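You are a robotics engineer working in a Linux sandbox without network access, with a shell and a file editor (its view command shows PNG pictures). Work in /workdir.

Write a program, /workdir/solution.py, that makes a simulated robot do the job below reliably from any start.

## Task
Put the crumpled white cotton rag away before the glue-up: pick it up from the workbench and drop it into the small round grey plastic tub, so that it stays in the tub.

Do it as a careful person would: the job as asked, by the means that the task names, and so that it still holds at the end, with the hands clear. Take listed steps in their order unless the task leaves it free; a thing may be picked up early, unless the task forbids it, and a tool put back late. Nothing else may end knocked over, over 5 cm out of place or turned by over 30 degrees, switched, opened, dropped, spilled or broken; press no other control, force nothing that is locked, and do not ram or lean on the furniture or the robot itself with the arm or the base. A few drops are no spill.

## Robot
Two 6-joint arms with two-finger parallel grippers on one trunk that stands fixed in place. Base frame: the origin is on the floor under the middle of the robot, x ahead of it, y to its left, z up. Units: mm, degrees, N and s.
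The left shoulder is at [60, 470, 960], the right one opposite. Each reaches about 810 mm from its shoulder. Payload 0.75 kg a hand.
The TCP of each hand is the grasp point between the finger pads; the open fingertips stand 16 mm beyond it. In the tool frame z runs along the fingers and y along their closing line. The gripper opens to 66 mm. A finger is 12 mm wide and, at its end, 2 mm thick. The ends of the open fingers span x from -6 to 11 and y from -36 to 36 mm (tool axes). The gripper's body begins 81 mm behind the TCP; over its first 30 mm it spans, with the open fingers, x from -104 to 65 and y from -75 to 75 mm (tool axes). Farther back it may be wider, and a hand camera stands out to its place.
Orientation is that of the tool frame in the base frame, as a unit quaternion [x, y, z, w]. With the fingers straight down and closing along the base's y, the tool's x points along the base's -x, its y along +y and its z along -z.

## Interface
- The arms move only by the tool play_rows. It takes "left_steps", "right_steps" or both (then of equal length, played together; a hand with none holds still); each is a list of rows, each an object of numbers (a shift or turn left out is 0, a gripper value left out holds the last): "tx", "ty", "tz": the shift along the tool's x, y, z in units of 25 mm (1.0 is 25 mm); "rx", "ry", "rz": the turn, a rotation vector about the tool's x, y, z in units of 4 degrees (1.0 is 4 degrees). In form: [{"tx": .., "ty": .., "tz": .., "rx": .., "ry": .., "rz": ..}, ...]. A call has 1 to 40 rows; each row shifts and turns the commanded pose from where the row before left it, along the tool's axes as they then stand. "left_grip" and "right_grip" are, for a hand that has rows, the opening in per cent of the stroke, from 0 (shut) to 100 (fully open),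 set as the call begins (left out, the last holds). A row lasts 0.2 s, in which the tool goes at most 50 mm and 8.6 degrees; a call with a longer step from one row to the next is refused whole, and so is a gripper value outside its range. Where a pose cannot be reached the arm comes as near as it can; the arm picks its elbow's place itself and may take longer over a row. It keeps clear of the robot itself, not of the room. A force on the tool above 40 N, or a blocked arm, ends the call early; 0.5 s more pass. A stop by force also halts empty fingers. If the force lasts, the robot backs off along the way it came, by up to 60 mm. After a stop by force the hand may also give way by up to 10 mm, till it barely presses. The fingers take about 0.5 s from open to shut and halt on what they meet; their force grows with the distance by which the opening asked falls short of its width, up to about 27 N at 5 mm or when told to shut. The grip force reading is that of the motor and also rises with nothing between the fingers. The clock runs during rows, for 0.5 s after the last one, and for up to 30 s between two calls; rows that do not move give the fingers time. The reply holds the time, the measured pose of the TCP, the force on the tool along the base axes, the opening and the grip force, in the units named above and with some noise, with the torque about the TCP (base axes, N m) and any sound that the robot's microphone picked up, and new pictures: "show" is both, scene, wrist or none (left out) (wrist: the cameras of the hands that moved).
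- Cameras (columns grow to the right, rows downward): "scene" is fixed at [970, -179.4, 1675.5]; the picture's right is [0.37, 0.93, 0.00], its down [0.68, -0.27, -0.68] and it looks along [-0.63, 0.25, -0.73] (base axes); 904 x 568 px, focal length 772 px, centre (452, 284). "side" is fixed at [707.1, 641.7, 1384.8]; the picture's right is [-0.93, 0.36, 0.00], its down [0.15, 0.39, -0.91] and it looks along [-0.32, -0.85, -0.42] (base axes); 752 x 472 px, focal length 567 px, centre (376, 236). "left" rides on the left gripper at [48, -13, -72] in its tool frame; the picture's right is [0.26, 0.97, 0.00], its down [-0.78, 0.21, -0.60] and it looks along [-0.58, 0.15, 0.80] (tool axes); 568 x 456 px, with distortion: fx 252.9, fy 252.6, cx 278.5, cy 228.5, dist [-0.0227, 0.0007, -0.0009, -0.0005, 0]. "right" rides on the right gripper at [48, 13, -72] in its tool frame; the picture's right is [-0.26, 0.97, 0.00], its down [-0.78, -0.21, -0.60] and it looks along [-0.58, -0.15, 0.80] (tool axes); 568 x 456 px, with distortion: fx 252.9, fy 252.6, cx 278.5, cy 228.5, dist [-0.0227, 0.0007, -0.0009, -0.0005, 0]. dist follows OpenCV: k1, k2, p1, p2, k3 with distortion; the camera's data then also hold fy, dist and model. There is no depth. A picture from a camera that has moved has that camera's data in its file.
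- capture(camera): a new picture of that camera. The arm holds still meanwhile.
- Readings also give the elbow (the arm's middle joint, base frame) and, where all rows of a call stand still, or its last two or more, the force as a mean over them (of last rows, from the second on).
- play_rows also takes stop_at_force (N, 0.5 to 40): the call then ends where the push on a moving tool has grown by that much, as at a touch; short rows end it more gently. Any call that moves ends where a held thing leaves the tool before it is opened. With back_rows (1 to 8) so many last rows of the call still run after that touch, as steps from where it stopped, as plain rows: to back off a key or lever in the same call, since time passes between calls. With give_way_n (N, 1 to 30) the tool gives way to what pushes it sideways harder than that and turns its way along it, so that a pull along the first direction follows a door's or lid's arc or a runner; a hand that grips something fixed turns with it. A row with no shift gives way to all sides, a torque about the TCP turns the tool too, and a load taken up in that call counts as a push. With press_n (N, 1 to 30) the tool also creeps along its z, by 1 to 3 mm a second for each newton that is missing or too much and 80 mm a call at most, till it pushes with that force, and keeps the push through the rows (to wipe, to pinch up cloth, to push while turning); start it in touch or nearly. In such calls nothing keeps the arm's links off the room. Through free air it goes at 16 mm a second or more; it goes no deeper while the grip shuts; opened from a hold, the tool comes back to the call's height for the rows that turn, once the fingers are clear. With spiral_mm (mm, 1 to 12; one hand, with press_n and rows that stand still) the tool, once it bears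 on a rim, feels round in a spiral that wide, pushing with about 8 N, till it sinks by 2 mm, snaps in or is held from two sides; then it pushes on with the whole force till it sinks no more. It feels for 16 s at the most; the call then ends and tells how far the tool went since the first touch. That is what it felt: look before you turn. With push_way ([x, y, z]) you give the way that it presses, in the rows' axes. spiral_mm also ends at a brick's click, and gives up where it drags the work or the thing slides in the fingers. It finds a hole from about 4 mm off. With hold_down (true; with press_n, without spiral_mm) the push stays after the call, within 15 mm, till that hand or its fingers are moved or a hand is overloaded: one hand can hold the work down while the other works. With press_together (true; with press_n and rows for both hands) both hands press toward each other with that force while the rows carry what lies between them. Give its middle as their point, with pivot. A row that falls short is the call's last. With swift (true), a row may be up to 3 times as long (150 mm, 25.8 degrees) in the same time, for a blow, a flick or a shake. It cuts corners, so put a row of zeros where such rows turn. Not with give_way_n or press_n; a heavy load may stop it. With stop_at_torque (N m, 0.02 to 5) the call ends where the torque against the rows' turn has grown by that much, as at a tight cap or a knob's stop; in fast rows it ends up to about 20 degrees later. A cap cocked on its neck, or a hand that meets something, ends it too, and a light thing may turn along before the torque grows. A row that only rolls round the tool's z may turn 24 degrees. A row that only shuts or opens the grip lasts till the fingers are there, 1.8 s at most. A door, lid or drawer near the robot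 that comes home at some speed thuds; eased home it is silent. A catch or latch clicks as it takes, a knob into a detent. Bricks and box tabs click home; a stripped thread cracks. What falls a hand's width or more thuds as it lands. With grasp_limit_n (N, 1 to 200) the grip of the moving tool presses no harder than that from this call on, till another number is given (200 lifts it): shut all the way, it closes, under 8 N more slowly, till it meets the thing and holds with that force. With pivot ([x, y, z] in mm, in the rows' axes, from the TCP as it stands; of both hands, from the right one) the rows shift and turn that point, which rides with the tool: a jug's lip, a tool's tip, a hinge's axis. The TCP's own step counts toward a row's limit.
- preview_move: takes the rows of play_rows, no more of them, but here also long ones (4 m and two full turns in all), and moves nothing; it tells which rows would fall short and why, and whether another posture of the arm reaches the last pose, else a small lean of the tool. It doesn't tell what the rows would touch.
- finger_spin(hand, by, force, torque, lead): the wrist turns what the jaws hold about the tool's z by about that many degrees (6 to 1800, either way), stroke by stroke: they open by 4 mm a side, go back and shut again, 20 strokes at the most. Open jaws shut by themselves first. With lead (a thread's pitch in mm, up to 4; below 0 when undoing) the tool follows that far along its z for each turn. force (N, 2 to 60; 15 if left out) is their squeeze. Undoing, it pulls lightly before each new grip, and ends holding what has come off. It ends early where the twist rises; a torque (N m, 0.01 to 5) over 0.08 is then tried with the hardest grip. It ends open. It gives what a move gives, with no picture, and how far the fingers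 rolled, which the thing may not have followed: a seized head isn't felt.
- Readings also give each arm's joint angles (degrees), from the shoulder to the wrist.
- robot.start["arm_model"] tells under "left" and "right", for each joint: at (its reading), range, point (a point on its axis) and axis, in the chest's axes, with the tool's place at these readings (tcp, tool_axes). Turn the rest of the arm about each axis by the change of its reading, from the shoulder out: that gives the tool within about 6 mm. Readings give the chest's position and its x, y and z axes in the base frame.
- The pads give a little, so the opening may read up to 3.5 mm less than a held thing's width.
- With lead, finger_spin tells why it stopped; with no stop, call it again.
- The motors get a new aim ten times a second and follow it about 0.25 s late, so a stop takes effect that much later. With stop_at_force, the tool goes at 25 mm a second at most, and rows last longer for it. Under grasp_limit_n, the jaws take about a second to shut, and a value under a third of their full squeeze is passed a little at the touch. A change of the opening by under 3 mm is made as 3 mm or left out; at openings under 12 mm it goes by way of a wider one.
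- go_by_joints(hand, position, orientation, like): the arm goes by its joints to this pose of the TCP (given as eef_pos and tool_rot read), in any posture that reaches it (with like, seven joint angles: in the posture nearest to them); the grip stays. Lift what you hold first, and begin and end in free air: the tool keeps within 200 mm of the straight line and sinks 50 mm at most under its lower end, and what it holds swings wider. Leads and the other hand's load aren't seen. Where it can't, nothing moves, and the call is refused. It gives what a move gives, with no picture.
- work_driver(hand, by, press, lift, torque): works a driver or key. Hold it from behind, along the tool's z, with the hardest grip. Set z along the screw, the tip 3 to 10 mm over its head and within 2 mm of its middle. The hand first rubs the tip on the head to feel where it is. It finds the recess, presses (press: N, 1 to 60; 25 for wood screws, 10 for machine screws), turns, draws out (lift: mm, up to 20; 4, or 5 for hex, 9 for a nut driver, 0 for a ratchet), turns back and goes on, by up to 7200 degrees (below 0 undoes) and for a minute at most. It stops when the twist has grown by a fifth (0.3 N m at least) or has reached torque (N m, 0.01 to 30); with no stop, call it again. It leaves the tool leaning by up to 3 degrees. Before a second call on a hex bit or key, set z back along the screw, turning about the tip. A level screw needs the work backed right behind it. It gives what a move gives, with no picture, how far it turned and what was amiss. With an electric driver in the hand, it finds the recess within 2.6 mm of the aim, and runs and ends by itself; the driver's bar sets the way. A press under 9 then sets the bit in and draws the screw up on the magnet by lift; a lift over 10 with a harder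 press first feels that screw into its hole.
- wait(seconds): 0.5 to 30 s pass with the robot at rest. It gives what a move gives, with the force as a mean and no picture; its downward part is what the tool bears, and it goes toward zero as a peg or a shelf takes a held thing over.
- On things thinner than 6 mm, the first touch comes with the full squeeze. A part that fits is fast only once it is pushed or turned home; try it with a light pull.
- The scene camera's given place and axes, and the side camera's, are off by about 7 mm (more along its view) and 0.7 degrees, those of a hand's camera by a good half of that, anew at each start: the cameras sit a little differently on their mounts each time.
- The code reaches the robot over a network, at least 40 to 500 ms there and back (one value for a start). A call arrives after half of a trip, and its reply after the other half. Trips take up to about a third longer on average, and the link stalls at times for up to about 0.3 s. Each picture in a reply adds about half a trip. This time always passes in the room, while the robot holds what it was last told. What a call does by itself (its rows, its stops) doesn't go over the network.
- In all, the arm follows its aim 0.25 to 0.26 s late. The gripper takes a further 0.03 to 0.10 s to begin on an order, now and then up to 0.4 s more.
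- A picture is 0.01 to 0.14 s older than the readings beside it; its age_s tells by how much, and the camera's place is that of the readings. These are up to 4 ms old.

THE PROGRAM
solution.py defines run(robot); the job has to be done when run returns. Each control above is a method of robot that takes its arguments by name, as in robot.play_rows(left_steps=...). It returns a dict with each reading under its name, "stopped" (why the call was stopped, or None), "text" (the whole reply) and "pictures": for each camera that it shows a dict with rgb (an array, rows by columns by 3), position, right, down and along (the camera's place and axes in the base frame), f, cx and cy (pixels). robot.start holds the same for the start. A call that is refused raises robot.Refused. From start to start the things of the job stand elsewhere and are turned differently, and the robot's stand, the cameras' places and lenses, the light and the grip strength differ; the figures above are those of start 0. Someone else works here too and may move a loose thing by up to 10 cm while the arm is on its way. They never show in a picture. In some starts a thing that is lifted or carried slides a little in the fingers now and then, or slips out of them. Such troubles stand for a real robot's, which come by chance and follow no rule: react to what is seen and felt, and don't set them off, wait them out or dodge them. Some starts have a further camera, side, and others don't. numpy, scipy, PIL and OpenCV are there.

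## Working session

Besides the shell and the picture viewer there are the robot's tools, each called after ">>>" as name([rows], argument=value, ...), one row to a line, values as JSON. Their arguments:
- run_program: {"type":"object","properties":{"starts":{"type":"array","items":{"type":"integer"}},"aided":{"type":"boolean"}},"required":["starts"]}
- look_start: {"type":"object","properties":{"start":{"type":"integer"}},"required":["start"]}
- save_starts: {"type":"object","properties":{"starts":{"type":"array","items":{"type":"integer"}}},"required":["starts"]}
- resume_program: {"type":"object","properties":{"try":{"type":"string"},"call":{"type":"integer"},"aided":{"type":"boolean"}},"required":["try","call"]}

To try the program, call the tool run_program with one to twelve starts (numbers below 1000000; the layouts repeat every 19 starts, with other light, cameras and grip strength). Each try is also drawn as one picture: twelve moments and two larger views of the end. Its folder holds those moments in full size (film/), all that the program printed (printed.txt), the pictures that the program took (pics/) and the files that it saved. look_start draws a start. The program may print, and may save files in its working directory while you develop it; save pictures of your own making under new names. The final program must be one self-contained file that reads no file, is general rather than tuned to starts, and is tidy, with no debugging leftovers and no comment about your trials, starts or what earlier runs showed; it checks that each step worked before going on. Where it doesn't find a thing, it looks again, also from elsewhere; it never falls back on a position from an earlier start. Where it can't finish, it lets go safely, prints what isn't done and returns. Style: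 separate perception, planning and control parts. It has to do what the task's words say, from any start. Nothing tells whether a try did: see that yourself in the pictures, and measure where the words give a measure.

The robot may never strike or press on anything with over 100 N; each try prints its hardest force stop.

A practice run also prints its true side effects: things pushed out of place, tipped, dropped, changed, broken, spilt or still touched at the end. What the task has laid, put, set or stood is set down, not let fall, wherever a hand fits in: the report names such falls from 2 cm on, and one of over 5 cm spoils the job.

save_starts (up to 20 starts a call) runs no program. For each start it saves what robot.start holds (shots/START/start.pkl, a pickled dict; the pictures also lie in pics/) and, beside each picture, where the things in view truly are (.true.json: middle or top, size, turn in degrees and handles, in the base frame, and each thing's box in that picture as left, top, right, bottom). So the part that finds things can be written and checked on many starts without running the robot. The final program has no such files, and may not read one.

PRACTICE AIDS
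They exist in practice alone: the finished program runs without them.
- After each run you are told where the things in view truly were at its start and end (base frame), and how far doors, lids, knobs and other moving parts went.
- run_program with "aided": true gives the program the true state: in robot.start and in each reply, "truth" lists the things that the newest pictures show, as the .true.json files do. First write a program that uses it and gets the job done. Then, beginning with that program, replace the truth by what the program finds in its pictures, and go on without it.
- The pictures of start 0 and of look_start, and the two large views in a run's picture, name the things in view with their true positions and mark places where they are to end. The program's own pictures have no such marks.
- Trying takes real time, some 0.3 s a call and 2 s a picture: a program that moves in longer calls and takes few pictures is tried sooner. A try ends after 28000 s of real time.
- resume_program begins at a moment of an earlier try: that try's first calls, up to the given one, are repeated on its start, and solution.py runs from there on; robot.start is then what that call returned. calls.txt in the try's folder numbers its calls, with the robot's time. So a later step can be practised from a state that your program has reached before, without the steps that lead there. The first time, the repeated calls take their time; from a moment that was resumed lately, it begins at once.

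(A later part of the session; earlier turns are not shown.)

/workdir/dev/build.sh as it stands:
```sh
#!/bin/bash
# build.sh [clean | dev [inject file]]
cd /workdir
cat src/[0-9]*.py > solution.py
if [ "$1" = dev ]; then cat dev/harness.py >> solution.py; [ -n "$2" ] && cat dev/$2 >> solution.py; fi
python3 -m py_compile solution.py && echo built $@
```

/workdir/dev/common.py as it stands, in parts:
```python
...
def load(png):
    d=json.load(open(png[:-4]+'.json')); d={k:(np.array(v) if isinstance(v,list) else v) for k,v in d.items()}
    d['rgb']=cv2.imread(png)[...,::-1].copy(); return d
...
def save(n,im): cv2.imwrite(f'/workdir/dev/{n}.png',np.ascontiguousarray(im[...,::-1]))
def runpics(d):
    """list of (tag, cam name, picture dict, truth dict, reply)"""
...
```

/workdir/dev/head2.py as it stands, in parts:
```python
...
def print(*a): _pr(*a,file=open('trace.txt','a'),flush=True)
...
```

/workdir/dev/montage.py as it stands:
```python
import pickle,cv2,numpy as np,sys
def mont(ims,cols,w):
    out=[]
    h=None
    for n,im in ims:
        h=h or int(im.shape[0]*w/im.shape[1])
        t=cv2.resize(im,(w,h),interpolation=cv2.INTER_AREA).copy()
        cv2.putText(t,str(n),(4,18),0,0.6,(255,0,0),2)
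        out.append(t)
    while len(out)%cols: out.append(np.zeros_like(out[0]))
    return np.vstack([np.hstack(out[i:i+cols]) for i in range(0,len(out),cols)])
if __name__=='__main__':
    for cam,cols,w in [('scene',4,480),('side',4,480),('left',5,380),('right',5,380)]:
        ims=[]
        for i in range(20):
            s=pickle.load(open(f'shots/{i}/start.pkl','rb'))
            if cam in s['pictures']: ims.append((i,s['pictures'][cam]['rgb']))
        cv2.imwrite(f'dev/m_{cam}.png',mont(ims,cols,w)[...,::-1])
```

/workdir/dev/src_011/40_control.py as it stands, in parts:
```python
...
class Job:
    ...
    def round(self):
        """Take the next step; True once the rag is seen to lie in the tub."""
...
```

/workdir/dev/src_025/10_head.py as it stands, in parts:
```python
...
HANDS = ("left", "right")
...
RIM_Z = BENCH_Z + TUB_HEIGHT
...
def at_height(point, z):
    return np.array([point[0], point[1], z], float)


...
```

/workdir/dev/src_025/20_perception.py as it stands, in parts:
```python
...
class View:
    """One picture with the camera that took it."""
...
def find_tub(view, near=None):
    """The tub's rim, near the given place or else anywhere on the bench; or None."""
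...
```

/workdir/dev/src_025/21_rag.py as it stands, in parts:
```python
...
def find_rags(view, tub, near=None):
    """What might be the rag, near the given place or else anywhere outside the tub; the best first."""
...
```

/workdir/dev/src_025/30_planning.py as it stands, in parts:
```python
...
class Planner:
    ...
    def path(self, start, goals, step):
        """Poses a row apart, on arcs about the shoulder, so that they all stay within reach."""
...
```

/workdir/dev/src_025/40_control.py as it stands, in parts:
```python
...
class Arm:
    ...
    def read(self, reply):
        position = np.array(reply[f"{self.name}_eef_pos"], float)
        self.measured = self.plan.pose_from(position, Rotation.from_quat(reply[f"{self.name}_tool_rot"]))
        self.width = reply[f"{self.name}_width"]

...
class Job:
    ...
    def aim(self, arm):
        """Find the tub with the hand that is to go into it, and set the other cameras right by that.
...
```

View /workdir/dev/b.png

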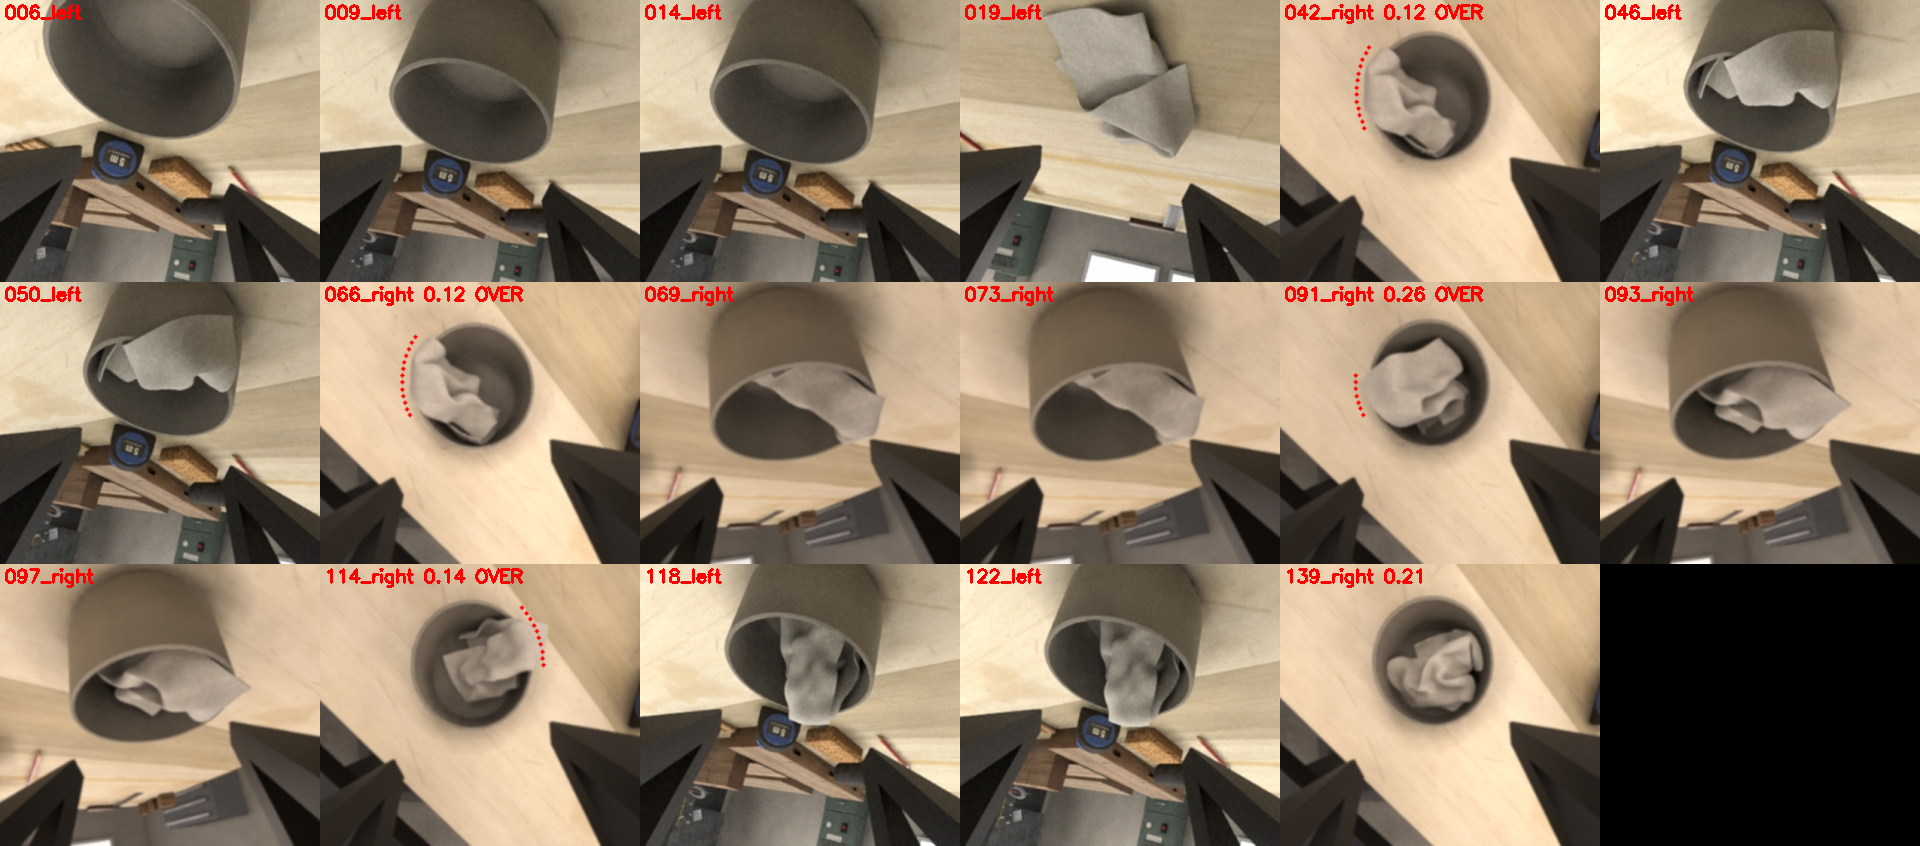

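View /workdir/dev/a.png

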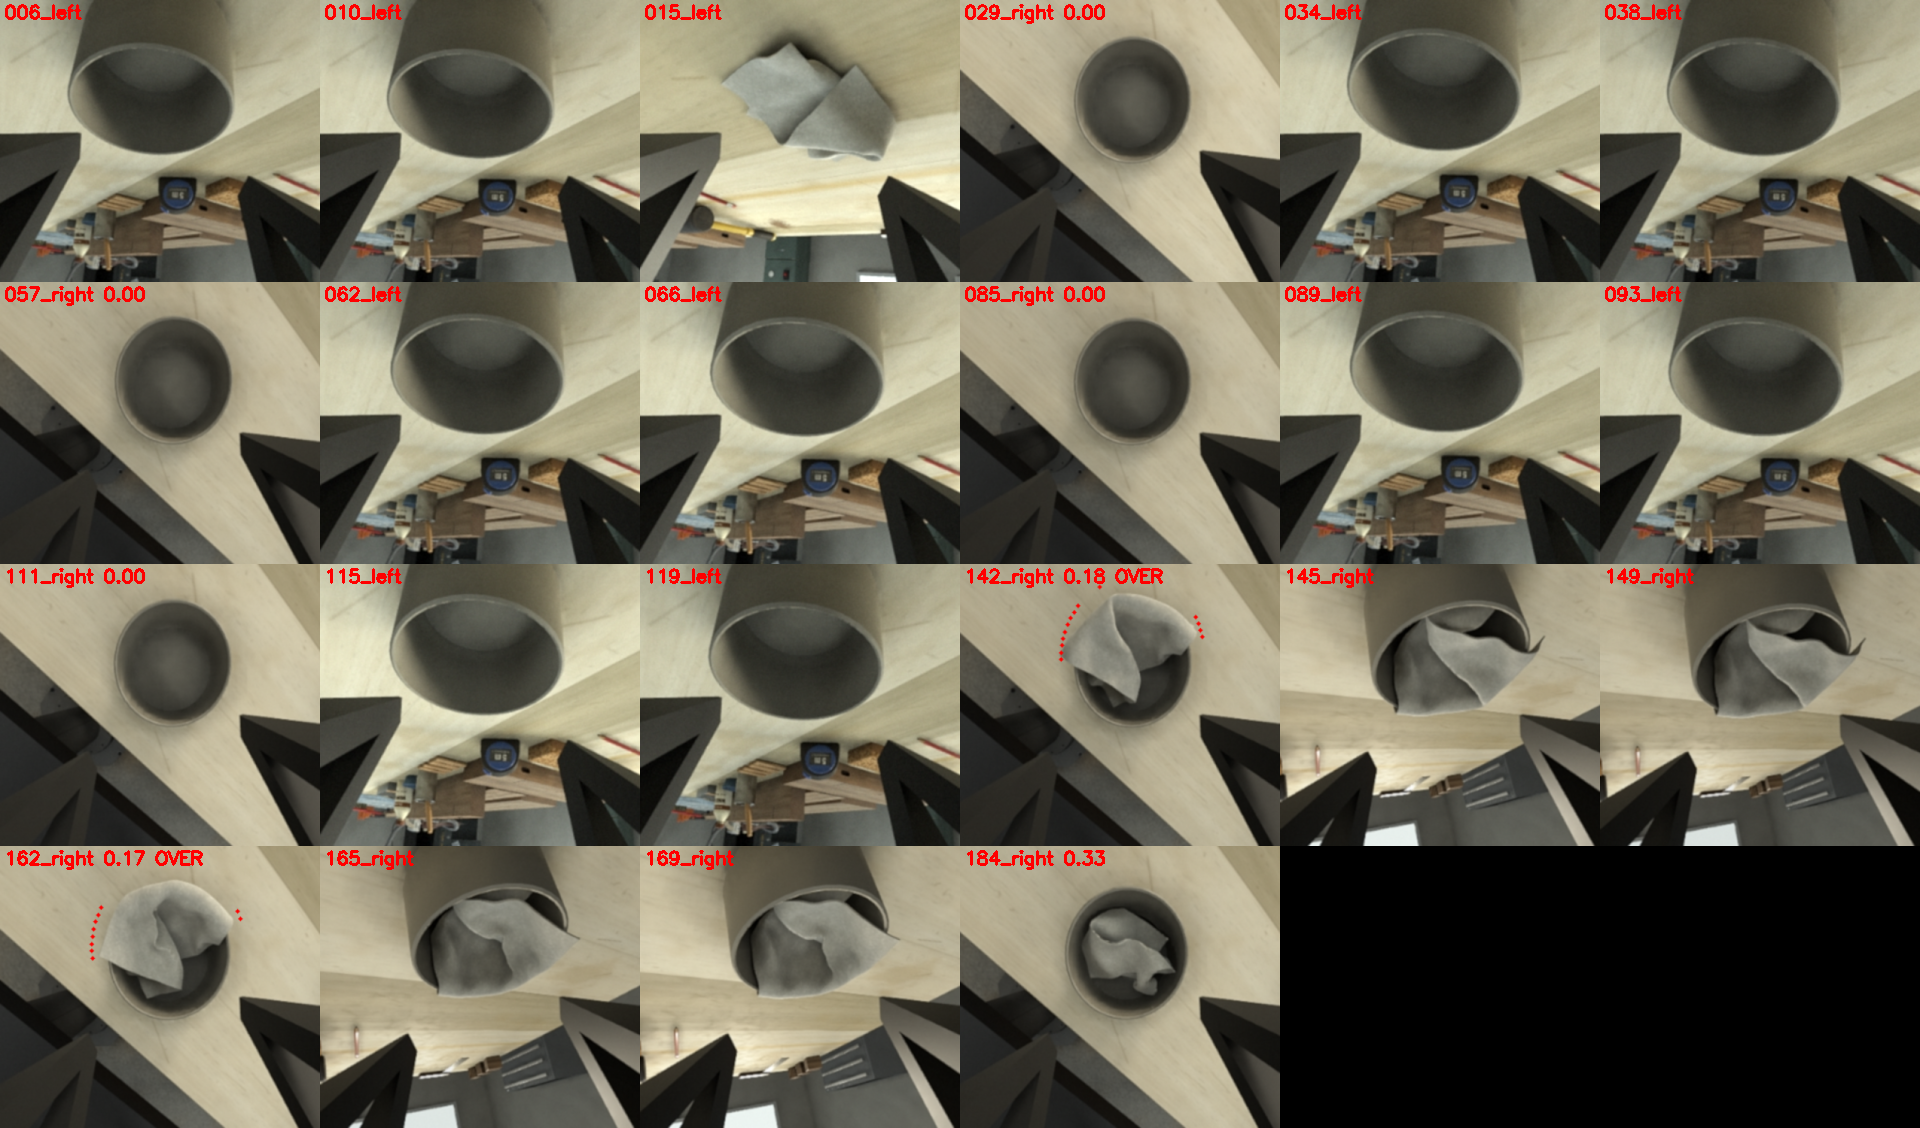

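```bash
cd /workdir; dev/build.sh dev; cd dev; python3 - <<'EOF'
from common import *
d='/workdir/runs/026_start510/pics/'
ims=[]
for f in sorted(glob.glob(d+'*_left.png')):
    p=load(f)
    if p['position'][0]>450: ims.append((os.path.basename(f),p['rgb'])); print(f[-12:],p['position'])
for f in sorted(glob.glob('/workdir/runs/026_start510/film/*.png'))[:7]:
    ims.append((os.path.basename(f),cv2.resize(cv2.imread(f)[...,::-1],(568,456))))
save('a',mont(ims,4,450))
EOF
```

```text
built dev
015_left.png [ 525.2  137.4 1036.2]
043_left.png [ 549.3  155.9 1029.4]
071_left.png [ 565.8  174.  1026.4]
098_left.png [ 579.9  190.6 1025.8]
123_left.png [ 594.2  208.1 1025.6]
```

View /workdir/dev/a.png

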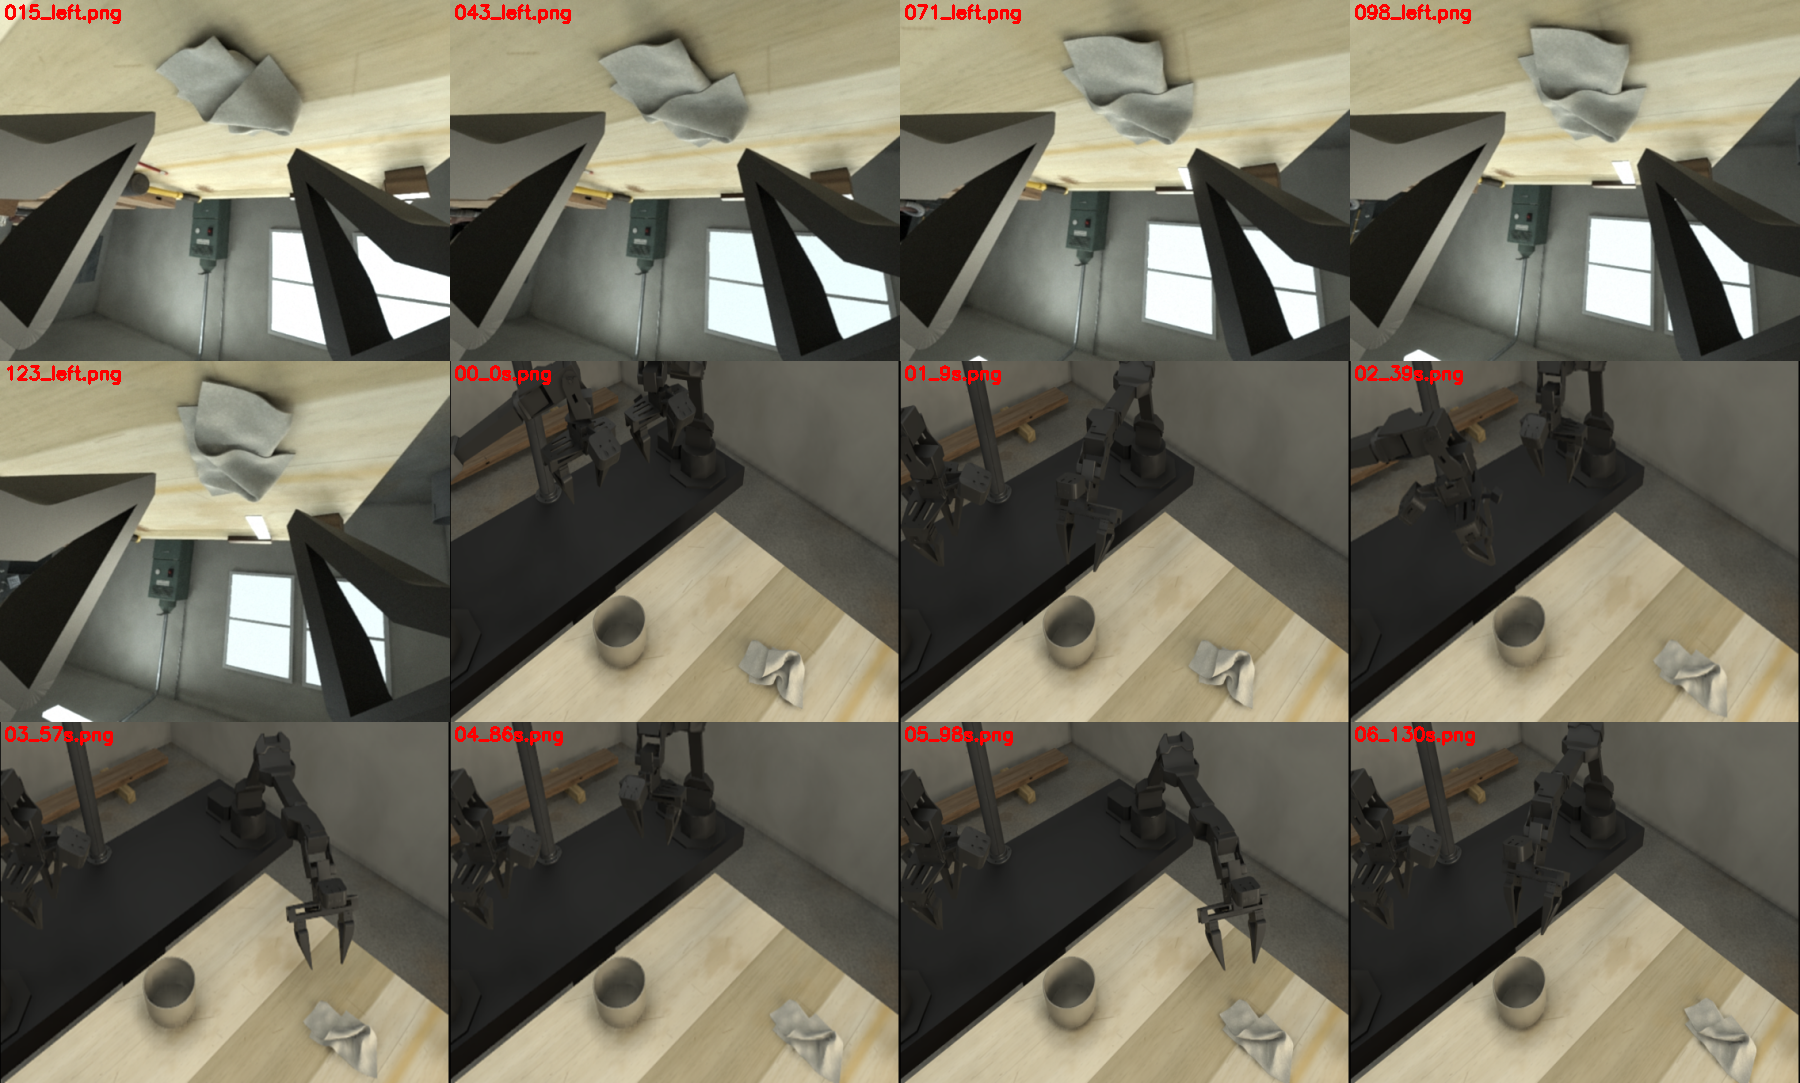

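>>> run_program(starts=[510,505], aided=true)

```text
start 510: the program ran to its end; ended at 105 s after 54 calls; force stops 0; side effects: none; picture: runs/027_start510/film.png
truly, at the start (base frame, mm): cotton rag middle [684.0, 67.0, 910.0], its own corners [[767.0, 48.0, 901.0], [660.0, 5.0, 901.0], [625.0, 12.0, 903.0], [651.0, 103.0, 901.0]], 44% lying open; duct end cap middle [408.0, -145.0, 933.0], turned 39.0 degrees
truly, at the end (base frame, mm): cotton rag middle [410.0, -145.0, 921.0], its own corners [[403.0, -129.0, 905.0], [417.0, -121.0, 905.0], [427.0, -102.0, 908.0], [416.0, -186.0, 909.0]], 28% lying open; duct end cap middle [409.0, -145.0, 933.0], turned 39.0 degrees
The rag lies in the tub.

start 505: the program ran to its end; ended at 73 s after 35 calls; force stops 0; side effects: none; picture: runs/027_start505/film.png
truly, at the start (base frame, mm): cotton rag middle [684.0, 217.0, 910.0], its own corners [[767.0, 198.0, 901.0], [660.0, 156.0, 901.0], [625.0, 163.0, 903.0], [651.0, 253.0, 901.0]], 44% lying open; duct end cap middle [463.0, -32.0, 933.0], turned -91.0 degrees; glue brush middle [600.0, -520.0, 993.0], turned 179.0 degrees; brush tin middle [600.0, -540.0, 945.0], turned -180.0 degrees; beech tenon middle [588.0, -479.0, 906.0], turned -27.0 degrees; beech tenon middle [588.0, -446.0, 906.0], turned 12.0 degrees; beech tenon middle [588.0, -406.0, 906.0], turned -46.0 degrees; beech tenon middle [588.0, -373.0, 906.0], turned 93.0 degrees; glue bottle cap middle [600.0, -745.0, 1053.0], turned -110.0 degrees; glue dish middle [605.0, -645.0, 916.0], turned 180.0 degrees
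truly, at the end (base frame, mm): cotton rag middle [455.0, -31.0, 925.0], its own corners [[509.0, -36.0, 907.0], [451.0, -5.0, 908.0], [407.0, -54.0, 966.0], [442.0, -12.0, 939.0]], 25% lying open; duct end cap middle [463.0, -32.0, 933.0], turned -91.0 degrees; glue brush middle [600.0, -520.0, 993.0], turned 179.0 degrees; brush tin middle [600.0, -540.0, 945.0], turned -180.0 degrees; beech tenon middle [588.0, -479.0, 906.0], turned -27.0 degrees; beech tenon middle [588.0, -446.0, 906.0], turned 12.0 degrees; beech tenon middle [588.0, -406.0, 906.0], turned -46.0 degrees; beech tenon middle [588.0, -373.0, 906.0], turned 93.0 degrees; glue bottle cap middle [600.0, -745.0, 1053.0], turned -110.0 degrees; glue dish middle [605.0, -645.0, 916.0], turned 180.0 degrees; glue bottle middle [600.0, -745.0, 979.0], turned -110.0 degrees
The rag lies in the tub.
```

```bash
cd /workdir/dev; python3 sumry.py '027*'; for s in 510 505; do echo == $s; grep -E "pick_from_bench|put_in_tub|find_rags left|find_tub left" ../runs/027_start$s/trace.txt | cut -c1-190; done; sed -n 1,200p ../runs/026_start510/calls.txt | awk '{printf "%s:%s%s ", $1,$2,substr($4,1,1)}'; cat stats.py
```

```text
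027_start505 F 30 []
      tub [463 -32] d 8 z 925 top 966.0 far corner (60, 966) folds 0.25 
027_start510 F 35 []
      tub [ 408 -145] d 38 z 941 top 978.0 far corner (93, 928) folds 0.15 OVER 135
         pinch r r 71 z -6 [1, 0, 90] w 2.0
      tub [ 409 -145] d 1 z 921 top 945.0 far corner (47, 908) folds 0.33 
== 510
r 10 pick_from_bench/aim/close_look_at_tub/stand_by t 3.3 cmd [ 243. -300. 1130.] err [ 2.  3. -1.] ang [0, 0, 0] st 447 F [ 9. 10.  8.] w 66.0  
l 20 pick_from_bench/aim/close_look_at_tub t 7.8 cmd [ 375.  -82. 1045.] err [ 0.  1. 10.] ang [42, 0, 0] st 554 F [0. 1. 4.] w 66.0  
   cap left pick_from_bench/aim/close_look_at_tub TRUE rag [684.0, 67.0, 910.0] top 939.0 tub [408.0, -145.0] corners [(408, 901), (293, 901), (268, 903), (347, 901)]
       find_tub left -> [ 402. -144.  974.] tilt [-5.2  4.4] seen 0.96
   cap scene pick_from_bench/aim TRUE rag [684.0, 67.0, 910.0] top 939.0 tub [408.0, -145.0] corners [(408, 901), (293, 901), (268, 903), (347, 901)]
   cap side pick_from_bench/aim TRUE rag [684.0, 67.0, 910.0] top 939.0 tub [408.0, -145.0] corners [(408, 901), (293, 901), (268, 903), (347, 901)]
   cap right pick_from_bench/aim TRUE rag [684.0, 67.0, 910.0] top 939.0 tub [408.0, -145.0] corners [(408, 901), (293, 901), (268, 903), (347, 901)]
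   cap left pick_from_bench/aim TRUE rag [684.0, 67.0, 910.0] top 939.0 tub [408.0, -145.0] corners [(408, 901), (293, 901), (268, 903), (347, 901)]
       find_tub left -> [ 402. -144.  976.] tilt [-5.3  4.3] seen 0.95
l 7 pick_from_bench/close_look_at_rag/rise t 11.9 cmd [ 375.  -82. 1150.] err [  2.  -4. -26.] ang [51, 0, 0] st 575 F [-1.  0. -9.] w 66.0  
l 18 pick_from_bench/close_look_at_rag t 16.1 cmd [ 603.   98. 1005.] err [-1.  1.  9.] ang [40, 0, 0] st 566 F [ 3. -1.  4.] w 66.0  
   cap scene pick_from_bench/close_look_at_rag/follow_tub TRUE rag [684.0, 67.0, 910.0] top 939.0 tub [408.0, -145.0] corners [(408, 901), (293, 901), (268, 903), (347, 901)]
   cap left pick_from_bench/close_look_at_rag TRUE rag [684.0, 67.0, 910.0] top 939.0 tub [408.0, -145.0] corners [(408, 901), (293, 901), (268, 903), (347, 901)]
       find_tub left -> None
       find_rags left -> ['[676.  66. 915.] area 12716 score 0.99']
l 4 pick_from_bench/pinch t 17.8 cmd [ 651.   82. 1005.] err [-4.  1. -0.] ang [52, 0, 0] st 574 F [-24.  16.  -4.] w 66.0  
l 11 pick_from_bench/pinch t 20.6 cmd [677.  65. 907.] err [ 1. -2. 24.] ang [52, 0, 0] st 585 F [-23.  14.   9.] w 65.8  
l 1 pick_from_bench/pinch t 21.3 cmd [677.  65. 922.] err [-0. -2.  9.] ang [52, 0, 0] st 587 F [-21.  13.   2.] w 65.9  
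l 2 pick_from_bench/pinch/grip t 23.7 cmd [677.  65. 922.] err [-0. -2.  7.] ang [52, 0, 0] st 587 F [ 7. -5.  7.] w 1.2  
l 8 pick_from_bench/pinch t 25.8 cmd [ 651.   82. 1005.] err [  1.  -3. -26.] ang [52, 0, 0] st 574 F [ 29. -19.   0.] w 1.2  
l 10 put_in_tub/rise t 28.4 cmd [ 637.   91. 1150.] err [  6.  -3. -33.] ang [63, 0, 0] st 584 F [ 0. -1. -9.] w 1.2  
l 13 put_in_tub t 31.6 cmd [ 383. -110. 1150.] err [  5.  -4. -21.] ang [58, 0, 0] st 576 F [ 17. -29.  10.] w 1.1  
   cap scene put_in_tub/follow_tub TRUE rag [389.0, -112.0, 1040.0] top 1107.0 tub [408.0, -145.0] corners [(18, 944), (90, 998), (51, 1070), (63, 1041)]
l 7 put_in_tub t 33.8 cmd [ 383. -110. 1057.] err [ 1.  2. 10.] ang [48, 0, 0] st 564 F [ 2. -2.  8.] w 1.1  
l 25 put_in_tub t 39.4 cmd [ 401. -142.  977.] err [0. 2. 3.] ang [48, 0, 0] st 572 F [-15.  26.  -4.] w 1.1  
l 2 put_in_tub/let_go/grip t 40.6 cmd [ 401. -142.  977.] err [1. 1. 4.] ang [48, 0, 0] st 572 F [ 2. -2.  4.] w 42.0  
l 12 put_in_tub/let_go/rise t 43.5 cmd [ 396. -133. 1150.] err [  3.  -5. -31.] ang [63, 0, 0] st 584 F [ 1. -0. -9.] w 42.0  
l 2 put_in_tub/let_go/grip t 44.7 cmd [ 396. -133. 1150.] err [  3.  -5. -29.] ang [63, 0, 0] st 584 F [  7. -14.   0.] w 66.0  
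       find_tub left -> [ 416. -139.  981.] tilt [-3.5  0.7] seen 0.69
== 505
r 11 pick_from_bench/aim/close_look_at_tub/stand_by t 4.0 cmd [ 333. -200. 1130.] err [-1. -3. -3.] ang [0, 0, 0] st 533 F [-10. -10. -10.] w 65.9  
l 17 pick_from_bench/aim/close_look_at_tub t 8.2 cmd [ 450.   16. 1045.] err [ 2. -1. -4.] ang [42, 0, 0] st 520 F [ 9. -9.  6.] w 65.9  
   cap left pick_from_bench/aim/close_look_at_tub TRUE rag [684.0, 217.0, 910.0] top 939.0 tub [463.0, -32.0] corners [(381, 901), (272, 901), (254, 903), (341, 901)]
       find_tub left -> [466. -25. 957.] tilt [4.2 0.7] seen 0.79
l 7 pick_from_bench/aim/close_look_at_tub/rise t 11.0 cmd [ 450.   16. 1150.] err [-1.  1. -0.] ang [43, 0, 0] st 572 F [-16.  19. -15.] w 65.9  
l 7 pick_from_bench/aim/close_look_at_tub t 13.1 cmd [ 420.   30. 1045.] err [  3.  -1. -11.] ang [42, 0, 0] st 493 F [ 14. -15.   4.] w 65.9  
   cap left pick_from_bench/aim/close_look_at_tub TRUE rag [684.0, 217.0, 910.0] top 939.0 tub [463.0, -32.0] corners [(381, 901), (272, 901), (254, 903), (341, 901)]
       find_tub left -> [463. -28. 956.] tilt [ 3.9 -0.2] seen 0.97
   cap scene pick_from_bench/aim TRUE rag [684.0, 217.0, 910.0] top 939.0 tub [463.0, -32.0] corners [(381, 901), (272, 901), (254, 903), (341, 901)]
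   cap side pick_from_bench/aim TRUE rag [684.0, 217.0, 910.0] top 939.0 tub [463.0, -32.0] corners [(381, 901), (272, 901), (254, 903), (341, 901)]
   cap right pick_from_bench/aim TRUE rag [684.0, 217.0, 910.0] top 939.0 tub [463.0, -32.0] corners [(381, 901), (272, 901), (254, 903), (341, 901)]
   cap left pick_from_bench/aim TRUE rag [684.0, 217.0, 910.0] top 939.0 tub [463.0, -32.0] corners [(381, 901), (272, 901), (254, 903), (341, 901)]
       find_tub left -> [464. -28. 956.] tilt [ 4.  -0.3] seen 0.97
l 7 pick_from_bench/close_look_at_rag/rise t 18.3 cmd [ 420.   30. 1150.] err [ 1.  1. -9.] ang [42, 0, 0] st 551 F [ -8.  10. -11.] w 65.9  
l 18 pick_from_bench/close_look_at_rag t 22.6 cmd [ 613.  242. 1005.] err [-0. -1.  5.] ang [40, 0, 0] st 510 F [ 5. -1.  6.] w 65.9  
   cap scene pick_from_bench/close_look_at_rag/follow_tub TRUE rag [684.0, 217.0, 910.0] top 939.0 tub [463.0, -32.0] corners [(381, 901), (272, 901), (254, 903), (341, 901)]
   cap left pick_from_bench/close_look_at_rag TRUE rag [684.0, 217.0, 910.0] top 939.0 tub [463.0, -32.0] corners [(381, 901), (272, 901), (254, 903), (341, 901)]
       find_tub left -> None
       find_rags left -> ['[671. 226. 915.] area 9148 score 1.00']
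l 5 pick_from_bench/pinch t 25.2 cmd [ 672.  225. 1005.] err [-2. -3. -1.] ang [38, 0, 0] st 574 F [-26.  10.  -7.] w 65.9  
l 10 pick_from_bench/pinch t 27.9 cmd [672. 225. 907.] err [ 1. -2. 12.] ang [31, 0, 0] st 569 F [-13.   5.   6.] w 65.9  
l 1 pick_from_bench/pinch t 28.8 cmd [672. 225. 910.] err [ 1. -2.  9.] ang [31, 0, 0] st 570 F [-9.  2.  4.] w 65.9  
l 2 pick_from_bench/pinch/grip t 31.3 cmd [672. 225. 910.] err [1. 0. 8.] ang [31, 0, 0] st 570 F [-6.  2.  5.] w 2.2  
l 8 pick_from_bench/pinch t 33.8 cmd [ 672.  225. 1005.] err [ -1.   0. -28.] ang [38, 0, 0] st 574 F [17. -7. -2.] w 1.9  
l 10 put_in_tub/rise t 36.7 cmd [ 672.  225. 1150.] err [  6.  -2. -31.] ang [57, 0, 0] st 576 F [ -2.  -0. -10.] w 1.9  
l 13 put_in_tub t 40.2 cmd [ 4.42e+02 -1.00e+00  1.15e+03] err [  6.  -3. -23.] ang [44, 0, 0] st 574 F [ 6. -5. -3.] w 1.9  
   cap scene put_in_tub/follow_tub TRUE rag [464.0, -14.0, 1050.0] top 1131.0 tub [463.0, -32.0] corners [(84, 1020), (48, 957), (37, 1013), (53, 1121)]
l 7 put_in_tub t 42.9 cmd [ 4.420e+02 -1.000e+00  1.057e+03] err [4. 0. 2.] ang [32, 0, 0] st 567 F [-12.  16.  -7.] w 1.9  
l 25 put_in_tub t 48.6 cmd [465. -30. 977.] err [-2.  1. -0.] ang [32, 0, 0] st 569 F [-18.  22.  -6.] w 1.9  
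l 2 put_in_tub/let_go/grip t 49.9 cmd [465. -30. 977.] err [-1.  1.  0.] ang [32, 0, 0] st 569 F [-19.  22.  -6.] w 41.9  
l 12 put_in_tub/let_go/rise t 53.0 cmd [ 465.  -30. 1150.] err [  4.  -5. -26.] ang [53, 0, 0] st 575 F [ 0. -1. -7.] w 41.9  
l 2 put_in_tub/let_go/grip t 54.3 cmd [ 465.  -30. 1150.] err [  4.  -5. -23.] ang [53, 0, 0] st 575 F [ 1. -2. -7.] w 65.9  
1:0.1c 2:0.4c 3:3.3p 4:7.9p 5:7.9c 6:8.6c 7:8.8c 8:9.1c 9:9.6c 10:12.2p 11:16.6p 12:16.6c 13:16.8c 14:18.3p 15:21.1p 16:21.9p 17:24.0p 18:26.2p 19:28.7p 20:30.1p 21:30.1c 22:34.0p 23:39.3p 24:39.4c 25:45.0p 26:45.0c 27:48.4p 28:48.4c 29:49.1c 30:49.2c 31:49.6c 32:50.2c 33:52.7p 34:57.5p 35:57.5c 36:57.7c 37:59.2p 38:62.0p 39:62.9p 40:64.7p 41:66.8p 42:69.4p 43:70.8p 44:70.8c 45:74.5p 46:79.9p 47:80.0c 48:85.5p 49:85.6c 50:88.9p 51:89.0c 52:89.7c 53:89.9c 54:90.2c 55:90.6c 56:93.1p 57:97.8p 58:97.9c 59:98.1c 60:99.4p 61:102.4p 62:103.1p 63:104.5p 64:106.8p 65:109.4p 66:110.8p 67:110.9c 68:114.8p 69:120.1p 70:120.2c 71:125.8p 72:125.8c 73:129.1p 74:129.2c 75:129.8c 76:130.0c 77:130.3c 78:130.8c 79:133.2p 80:138.2p 81:138.2c 82:138.4c 83:139.8p 84:142.8p 85:143.8p 86:145.1p 87:147.3p 88:149.8p 89:151.2p 90:151.3c 91:155.4p 92:160.7p 93:160.8c 94:166.4p 95:166.5c 96:169.8p 97:169.9c 98:170.5c 99:170.8c 100:171.0c 101:171.4c 102:173.9p 103:179.1p 104:179.1c 105:179.3c 106:180.8p 107:183.8p 108:184.8p 109:186.3p 110:188.5p 111:191.2p 112:195.2p 113:195.3c 114:197.4p 115:203.0p 116:204.2p 117:207.1p 118:208.3p 119:208.3c 120:210.9p 121:216.3p 122:216.3c 123:223.8p 124:223.9c 125:224.4c 126:224.8c 127:225.2c 128:225.7c 129:228.1p 130:231.5p 131:232.3p 132:234.8p 133:236.6p 134:238.0p 135:239.5p 136:242.1p 137:243.5p 138:243.5c 139:250.7p 140:250.7c 141:258.2p 142:258.2c 143:258.6c 144:259.1c 145:259.4c 146:260.0c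 147:262.5p 148:265.6p 149:266.4p 150:268.9p 151:270.9p 152:272.7p 153:274.6p 154:279.6p 155:281.2p 156:284.1p 157:285.5p 158:285.6c 159:292.4p 160:292.5c 161:295.2p 162:299.4p from common import *
from scipy.spatial.transform import Rotation as R
S=np.array([60,470,960.]); I=lambda v:np.round(v).astype(int).tolist()
Q=lambda p:R.from_euler('z',-np.arctan2(*(np.array(p)-S)[1::-1]))
rows=[]
for d in sorted(sum([glob.glob('/workdir/runs/'+p) for p in sys.argv[1:]],[])):
    L=pickle.load(open(d+'/log.pkl','rb'))
    try:
        o=next(i for i,x in enumerate(L) if x[0].endswith('put_in_tub/let_go/grip')); tub=np.array(L[o][2]['duct end cap']['centre']); rel=np.array(L[o][1]['left_eef_pos'])
        g=[i for i,x in enumerate(L[:o]) if x[0].endswith('pinch/grip')][-1]
        if 'bench' not in L[g][0]: continue
        r0=np.array(L[g][2]['cotton rag']['centre']); p=np.array(L[g][1]['left_eef_pos'])
        lean=np.degrees(np.arccos(-R.from_quat(L[o][1]['left_tool_rot']).apply([0,0,1])[2]))
        pl=np.degrees(np.arccos(-R.from_quat(L[g][1]['left_tool_rot']).apply([0,0,1])[2]))
        h=[i for i in range(o) if L[i][0].endswith('put_in_tub/follow_tub')][-1]; hp=next(np.array(L[i][1]['left_eef_pos']) for i in range(h,0,-1) if 'left_eef_pos' in L[i][1])
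        t=L[h][2]['cotton rag']; e=next(x for x in L[o:] if x[0]=='inspect/follow_tub')[2]['cotton rag']
    except (StopIteration,IndexError): continue
    rows.append((round(lean),d.split('/')[-1].replace('_start',':'),'pinch',round(pl),I(Q(r0).apply(p-r0))[:2],'hang',I(Q(hp).apply(t['centre']-hp)),'rel',I(Q(tub).apply(rel-tub))[:2],round(rel[2]),'end',I(Q(tub).apply(e['centre']-tub))[:2],e['top_z'],max(I([np.hypot(*(c-tub)[:2]) for c in e['own_corners']]))))
for r in sorted(rows): print(*r)
```

```bash
cd /workdir/dev; cat > stats2.py <<'EOF'
from common import *
import re
from scipy.spatial.transform import Rotation as R
S=np.array([60,470,960.]); I=lambda v:np.round(v).astype(int).tolist()
Q=lambda p:R.from_euler('z',-np.arctan2(*(np.array(p)-S)[1::-1]))
rows=[]
for d in sorted(sum([glob.glob('/workdir/runs/'+p) for p in sys.argv[1:]],[])):
    if not os.path.exists(d+'/log.pkl') or not os.path.exists(d+'/trace.txt'): continue
    L=pickle.load(open(d+'/log.pkl','rb')); T=open(d+'/trace.txt').read()
    inj=re.search(r'INJECT (.*)',T); inj=inj.group(1) if inj else ''
    head=T.split('pick_from_bench/pinch')[0]
    m=re.findall(r'cap left pick_from_bench/aim.*\n.*find_tub left -> \[(.*?)\] tilt \[(.*?)\]',head)
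    if not m or inj in('empty','force'): continue
    c=np.array(m[-1][0].split(),float); tl=Q(c).apply([*map(float,m[-1][1].split()),0])
    try:
        g=next(i for i,x in enumerate(L) if x[0].endswith('bench/pinch/grip'))
        r0=np.array(L[g][2]['cotton rag']['centre']); p=np.array(L[g][1]['left_eef_pos'])
        w=L[g+1][1]['left_width']
        pl=np.degrees(np.arccos(-R.from_quat(L[g][1]['left_tool_rot']).apply([0,0,1])[2]))
        hang=[0,0,0]; far=-1
        if 'drop' not in inj and 'relay' not in inj and w>0.7:
            h=next(i for i in range(g,len(L)) if L[i][0].endswith('put_in_tub/follow_tub') and L[i-1][0]=='put_in_tub' and 'left_eef_pos' in L[i-1][1]); hp=np.array(L[h-1][1]['left_eef_pos'])
            hang=Q(hp).apply(L[h][2]['cotton rag']['centre']-hp)
            e=next(x for x in L[h:] if x[0]=='inspect/follow_tub')[2]; tub=np.array(e['duct end cap']['centre'])
            far=max(I([np.hypot(*(np.array(c)-tub)[:2]) for c in e['cotton rag']['own_corners']]))
    except (StopIteration,IndexError,KeyError): continue
    rows.append((round(tl[0],1),round(tl[1],1),d.split('/')[-1].replace('_start',':'),round(pl),*I(Q(r0).apply(p-r0))[:2],round(p[2]),w,*I(hang),far,inj[:6]))
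rows.sort()
pickle.dump(rows,open('rows2.pkl','wb'))
A=np.array([(r[0],r[1],*r[3:12]) for r in rows if r[10]!=0],float)
print(len(rows),'empty',[r for r in rows if r[7]<=0.7])
print('roll pitch lean dx dy z w hx hy hz far')
for lo,hi in((-9,-4),(-4,-2),(-2,0),(0,2),(2,4),(4,9)):
    B=A[(A[:,0]>=lo)&(A[:,0]<hi)]
    if len(B): print(lo,hi,len(B),np.round(B.mean(0),1).tolist(),'sd',np.round(B[:,6:10].std(0),1).tolist())
for r in rows[:12]+rows[-12:]: print(*r)
print('long hang'); 
for r in sorted(rows,key=lambda r:r[10])[:14]: print(*r)
EOF
python3 stats2.py '01[1-9]*' '02*'
```

```text
96 empty []
roll pitch lean dx dy z w hx hy hz far
-9 -4 7 [-5.2, 0.7, 51.9, -14.1, -8.3, 920.9, 3.0, 12.3, -2.6, -48.6, 56.0] sd [1.0, 9.9, 5.1, 17.9]
-4 -2 4 [-2.8, -0.9, 49.0, -6.8, -3.8, 922.2, 3.7, 5.8, 1.2, -32.2, 50.8] sd [0.1, 11.5, 3.0, 2.3]
-2 0 7 [-1.3, 1.2, 44.0, -16.0, -1.1, 919.4, 4.2, 19.6, -2.7, -22.7, 49.9] sd [1.4, 5.3, 2.5, 5.8]
0 2 19 [0.8, -0.8, 54.3, -9.4, -1.2, 923.1, 4.0, 5.3, 4.2, -29.9, 50.9] sd [0.3, 6.6, 2.4, 12.0]
2 4 19 [3.4, 0.3, 46.6, -8.1, 4.2, 918.6, 3.3, 14.2, 5.0, -39.4, 58.6] sd [0.8, 7.8, 5.6, 16.2]
4 9 12 [4.3, 0.1, 50.5, -10.4, 2.1, 917.2, 3.5, 12.0, 4.3, -40.2, 57.4] sd [1.5, 7.4, 3.1, 16.9]
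-6.3 -2.6 013:130 58 4 -7 929 4.4 -5 7 -44 52 
-6.3 -2.5 027:510 52 -16 -21 929 1.2 -1 2 -89 93 
-5.2 2.2 020:67 50 -15 -8 918 3.5 17 -5 -40 45 
-4.9 1.8 021:105 50 -20 -3 917 3.1 20 -7 -42 51 
-4.8 2.3 020:86 50 -17 -13 918 2.1 15 -3 -55 50 
-4.7 1.6 021:162 53 -17 2 917 3.7 20 -9 -30 49 
-4.5 2.0 020:29 50 -18 -8 918 3.2 20 -3 -40 52 
-3.8 -2.4 018:54 12 -316 -225 1131 66.0 0 0 0 -1 relay
-3.7 0.6 018:41 44 -17 -4 922 3.6 0 0 0 -1 drop_o
-3.6 0.9 015:41 44 -18 -3 921 4.0 0 0 0 -1 drop_o
-3.6 0.9 023:41 44 -16 -4 921 3.6 0 0 0 -1 drop_o
-3.2 -0.3 018:47 53 -16 -5 922 3.8 0 0 0 -1 drop_r
4.0 -1.1 011:6 51 -3 -9 918 3.8 6 9 -26 52 
4.0 0.1 021:82 53 -10 2 916 3.6 19 4 -28 79 
4.0 0.8 013:120 53 -9 -6 918 4.2 7 7 -26 49 
4.0 0.8 025:329 56 -9 -2 916 6.9 12 3 -22 71 
4.0 1.3 022:215 50 -16 1 917 2.5 18 7 -39 43 none
4.1 -1.0 013:128 44 2 -4 922 6.0 -9 5 -26 52 
4.2 0.2 022:234 53 -10 6 917 2.5 14 1 -69 51 none
4.3 -0.8 021:101 53 -13 9 917 2.2 17 3 -52 75 
4.5 -0.2 020:158 53 -12 7 917 2.0 17 6 -53 69 
4.5 0.0 020:63 50 -14 -1 917 3.6 15 8 -35 52 
4.6 -0.6 022:272 53 -18 10 917 1.7 15 -2 -74 46 none
5.9 2.1 013:121 37 -13 12 914 2.4 13 1 -33 50 
long hang
-6.3 -2.5 027:510 52 -16 -21 929 1.2 -1 2 -89 93 
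2.8 2.9 027:505 32 -18 15 918 1.9 18 6 -77 60 
1.2 0.3 020:32 53 -15 13 919 3.1 24 1 -76 49 
4.6 -0.6 022:272 53 -18 10 917 1.7 15 -2 -74 46 none
4.2 0.2 022:234 53 -10 6 917 2.5 14 1 -69 51 none
3.2 2.3 013:125 32 -15 20 918 3.0 18 -5 -65 37 
3.7 1.3 021:177 53 -14 8 917 2.2 16 10 -60 53 
3.4 0.5 020:101 53 -12 7 917 2.2 14 4 -58 72 
3.2 0.4 021:158 52 -12 7 917 2.2 15 10 -57 72 
-4.8 2.3 020:86 50 -17 -13 918 2.1 15 -3 -55 50 
4.5 -0.2 020:158 53 -12 7 917 2.0 17 6 -53 69 
4.3 -0.8 021:101 53 -13 9 917 2.2 17 3 -52 75 
2.3 0.5 011:18 40 -12 16 918 3.0 33 24 -49 80 
-6.3 -2.6 013:130 58 4 -7 929 4.4 -5 7 -44 52 
```

```bash
cd /workdir/dev; cat > t_tilt.py <<'EOF'
from common import *
exec(''.join(open(f).read() for f in sorted(glob.glob('/workdir/src/[12]*.py'))))
from multiprocessing import Pool
S=np.array([60,470,960.])
Q=lambda p:Rotation.from_euler('z',-np.arctan2(*(np.array(p)-S)[1::-1]))
def one(d):
    try: P=runpics(d)
    except Exception: return None
    k=next((i for i,x in enumerate(P) if 'close_look_at_rag' in x[0] and x[1] in HANDS),None)
    if k is None or P[k][1]!='left': return None
    A=[x for x in P[:k] if x[0].endswith('aim/close_look_at_tub') and x[1]=='left']
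    if not A or 'duct end cap' not in A[-1][3]: return None
    def tcp(p):
        ax=np.array([p['right'],p['down'],p['along']],float); loc=np.array([[0.26,0.97,0],[-0.78,0.21,-0.60],[-0.58,0.15,0.80]])
        Rm=ax.T@loc; return np.array(p['position'])-Rm@[48,-13,-72]
    _,c,p,tr,_=A[-1]; t=at_height(tr['duct end cap']['centre'],RIM_Z); v=View(c,p); rim=find_tub(v,t)
    if rim is None: return None
    _,c,q,tr2,_=P[k]; g=np.array(tr2['cotton rag']['centre']); w=View(c,q)
    rags=find_rags(w,t,g)
    if not rags: return None
    return dict(d=d.split('/')[-1],t=t,rim=rim.centre,tilt=rim.tilt,tcp=tcp(p),g=g,rag=rags[0].centre,tcp2=tcp(q),cam2=w.position)
if __name__=='__main__':
    ds=[d for d in sorted(glob.glob('/workdir/runs/0[012]*')) if os.path.exists(d+'/log.pkl') and int(d.split('/')[-1][:3])>=11]
    seen={}
    for d in ds: seen[d.split('start')[1]]=d
    R=[r for r in Pool(8).map(one,list(seen.values())) if r]
    pickle.dump(R,open('tilt.pkl','wb')); print(len(R))
EOF
python3 t_tilt.py; cat > t_tilt2.py <<'EOF'
import pickle,numpy as np
from scipy.spatial.transform import Rotation
np.set_printoptions(precision=2,suppress=True)
R=pickle.load(open('tilt.pkl','rb')); S=np.array([60,470,960.])
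Q=lambda p:Rotation.from_euler('z',-np.arctan2(*(np.array(p)-S)[1::-1]))
T=np.array([Q(r['t']).apply([*r['tilt'],0])[:2] for r in R])
Et=np.array([Q(r['t']).apply(r['rim']-r['t']) for r in R]); Eg=np.array([Q(r['g']).apply(r['rag']-r['g']) for r in R])
ok=np.linalg.norm(Et,axis=1)<40
print('n',ok.sum(),'tilt mean',T[ok].mean(0),'sd',T[ok].std(0))
X=np.c_[np.ones(len(T)),T][ok]
for n,E in(('tub',Et[ok]),('rag',Eg[ok][:,:2])):
    b=np.linalg.lstsq(X,E,rcond=None)[0]
    print(n,'mean',E.mean(0),'sd',E.std(0),'\n coef const/roll/pitch\n',b,'\n resid',(E-X@b).std(0))
# derotate about TCP
E=np.array([Q(r['t']).apply(r['tcp']+Rotation.from_rotvec([*r['tilt'],0],degrees=True).inv().apply(r['rim']-r['tcp'])-r['t']) for r in R])[ok]
print('tub derotated',E.mean(0),E.std(0))
def der(r,k):
    t=Q(r['t']).apply([*r['tilt'],0])*[1,k,0]; rot=Rotation.from_rotvec(Q(r['g']).inv().apply(t),degrees=True).inv()
    cam=r['tcp2']+rot.apply(r['cam2']-r['tcp2']); ray=rot.apply(r['rag']-r['cam2']); p=cam+ray*(915-cam[2])/ray[2]
    return Q(r['g']).apply(p-r['g'])
for k in(0,1):
    E=np.array([der(r,k) for r in R])[ok]; print('rag derotated',k,E.mean(0),E.std(0),np.abs(E-E.mean(0)).max(0))
print(np.abs(Eg[ok]-Eg[ok].mean(0)).max(0))
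EOF
python3 t_tilt2.py
```

```text
87
n 87 tilt mean [0.5  0.07] sd [3.09 1.58]
tub mean [-1.38 -1.64  0.17] sd [5.81 4.7  5.27] 
 coef const/roll/pitch
 [[-1.58 -1.78  0.64]
 [ 0.72 -0.05 -0.6 ]
 [-2.11  2.17 -2.28]] 
 resid [4.1  3.2  3.48]
rag mean [-5.74 -1.78] sd [18.15 12.76] 
 coef const/roll/pitch
 [[-5.23 -2.24]
 [-0.27  0.82]
 [-5.05  0.68]] 
 resid [16.29 12.47]
tub derotated [-1.16 -2.43  0.46] [4.76 6.81 4.22]
rag derotated 0 [-5.98 -2.5   5.  ] [16.96 12.39  0.  ] [127.15 104.79   0.  ]
rag derotated 1 [-5.88 -2.52  5.  ] [15.43 12.52  0.  ] [130.97 105.8    0.  ]
[140.63 114.5    0.  ]
```

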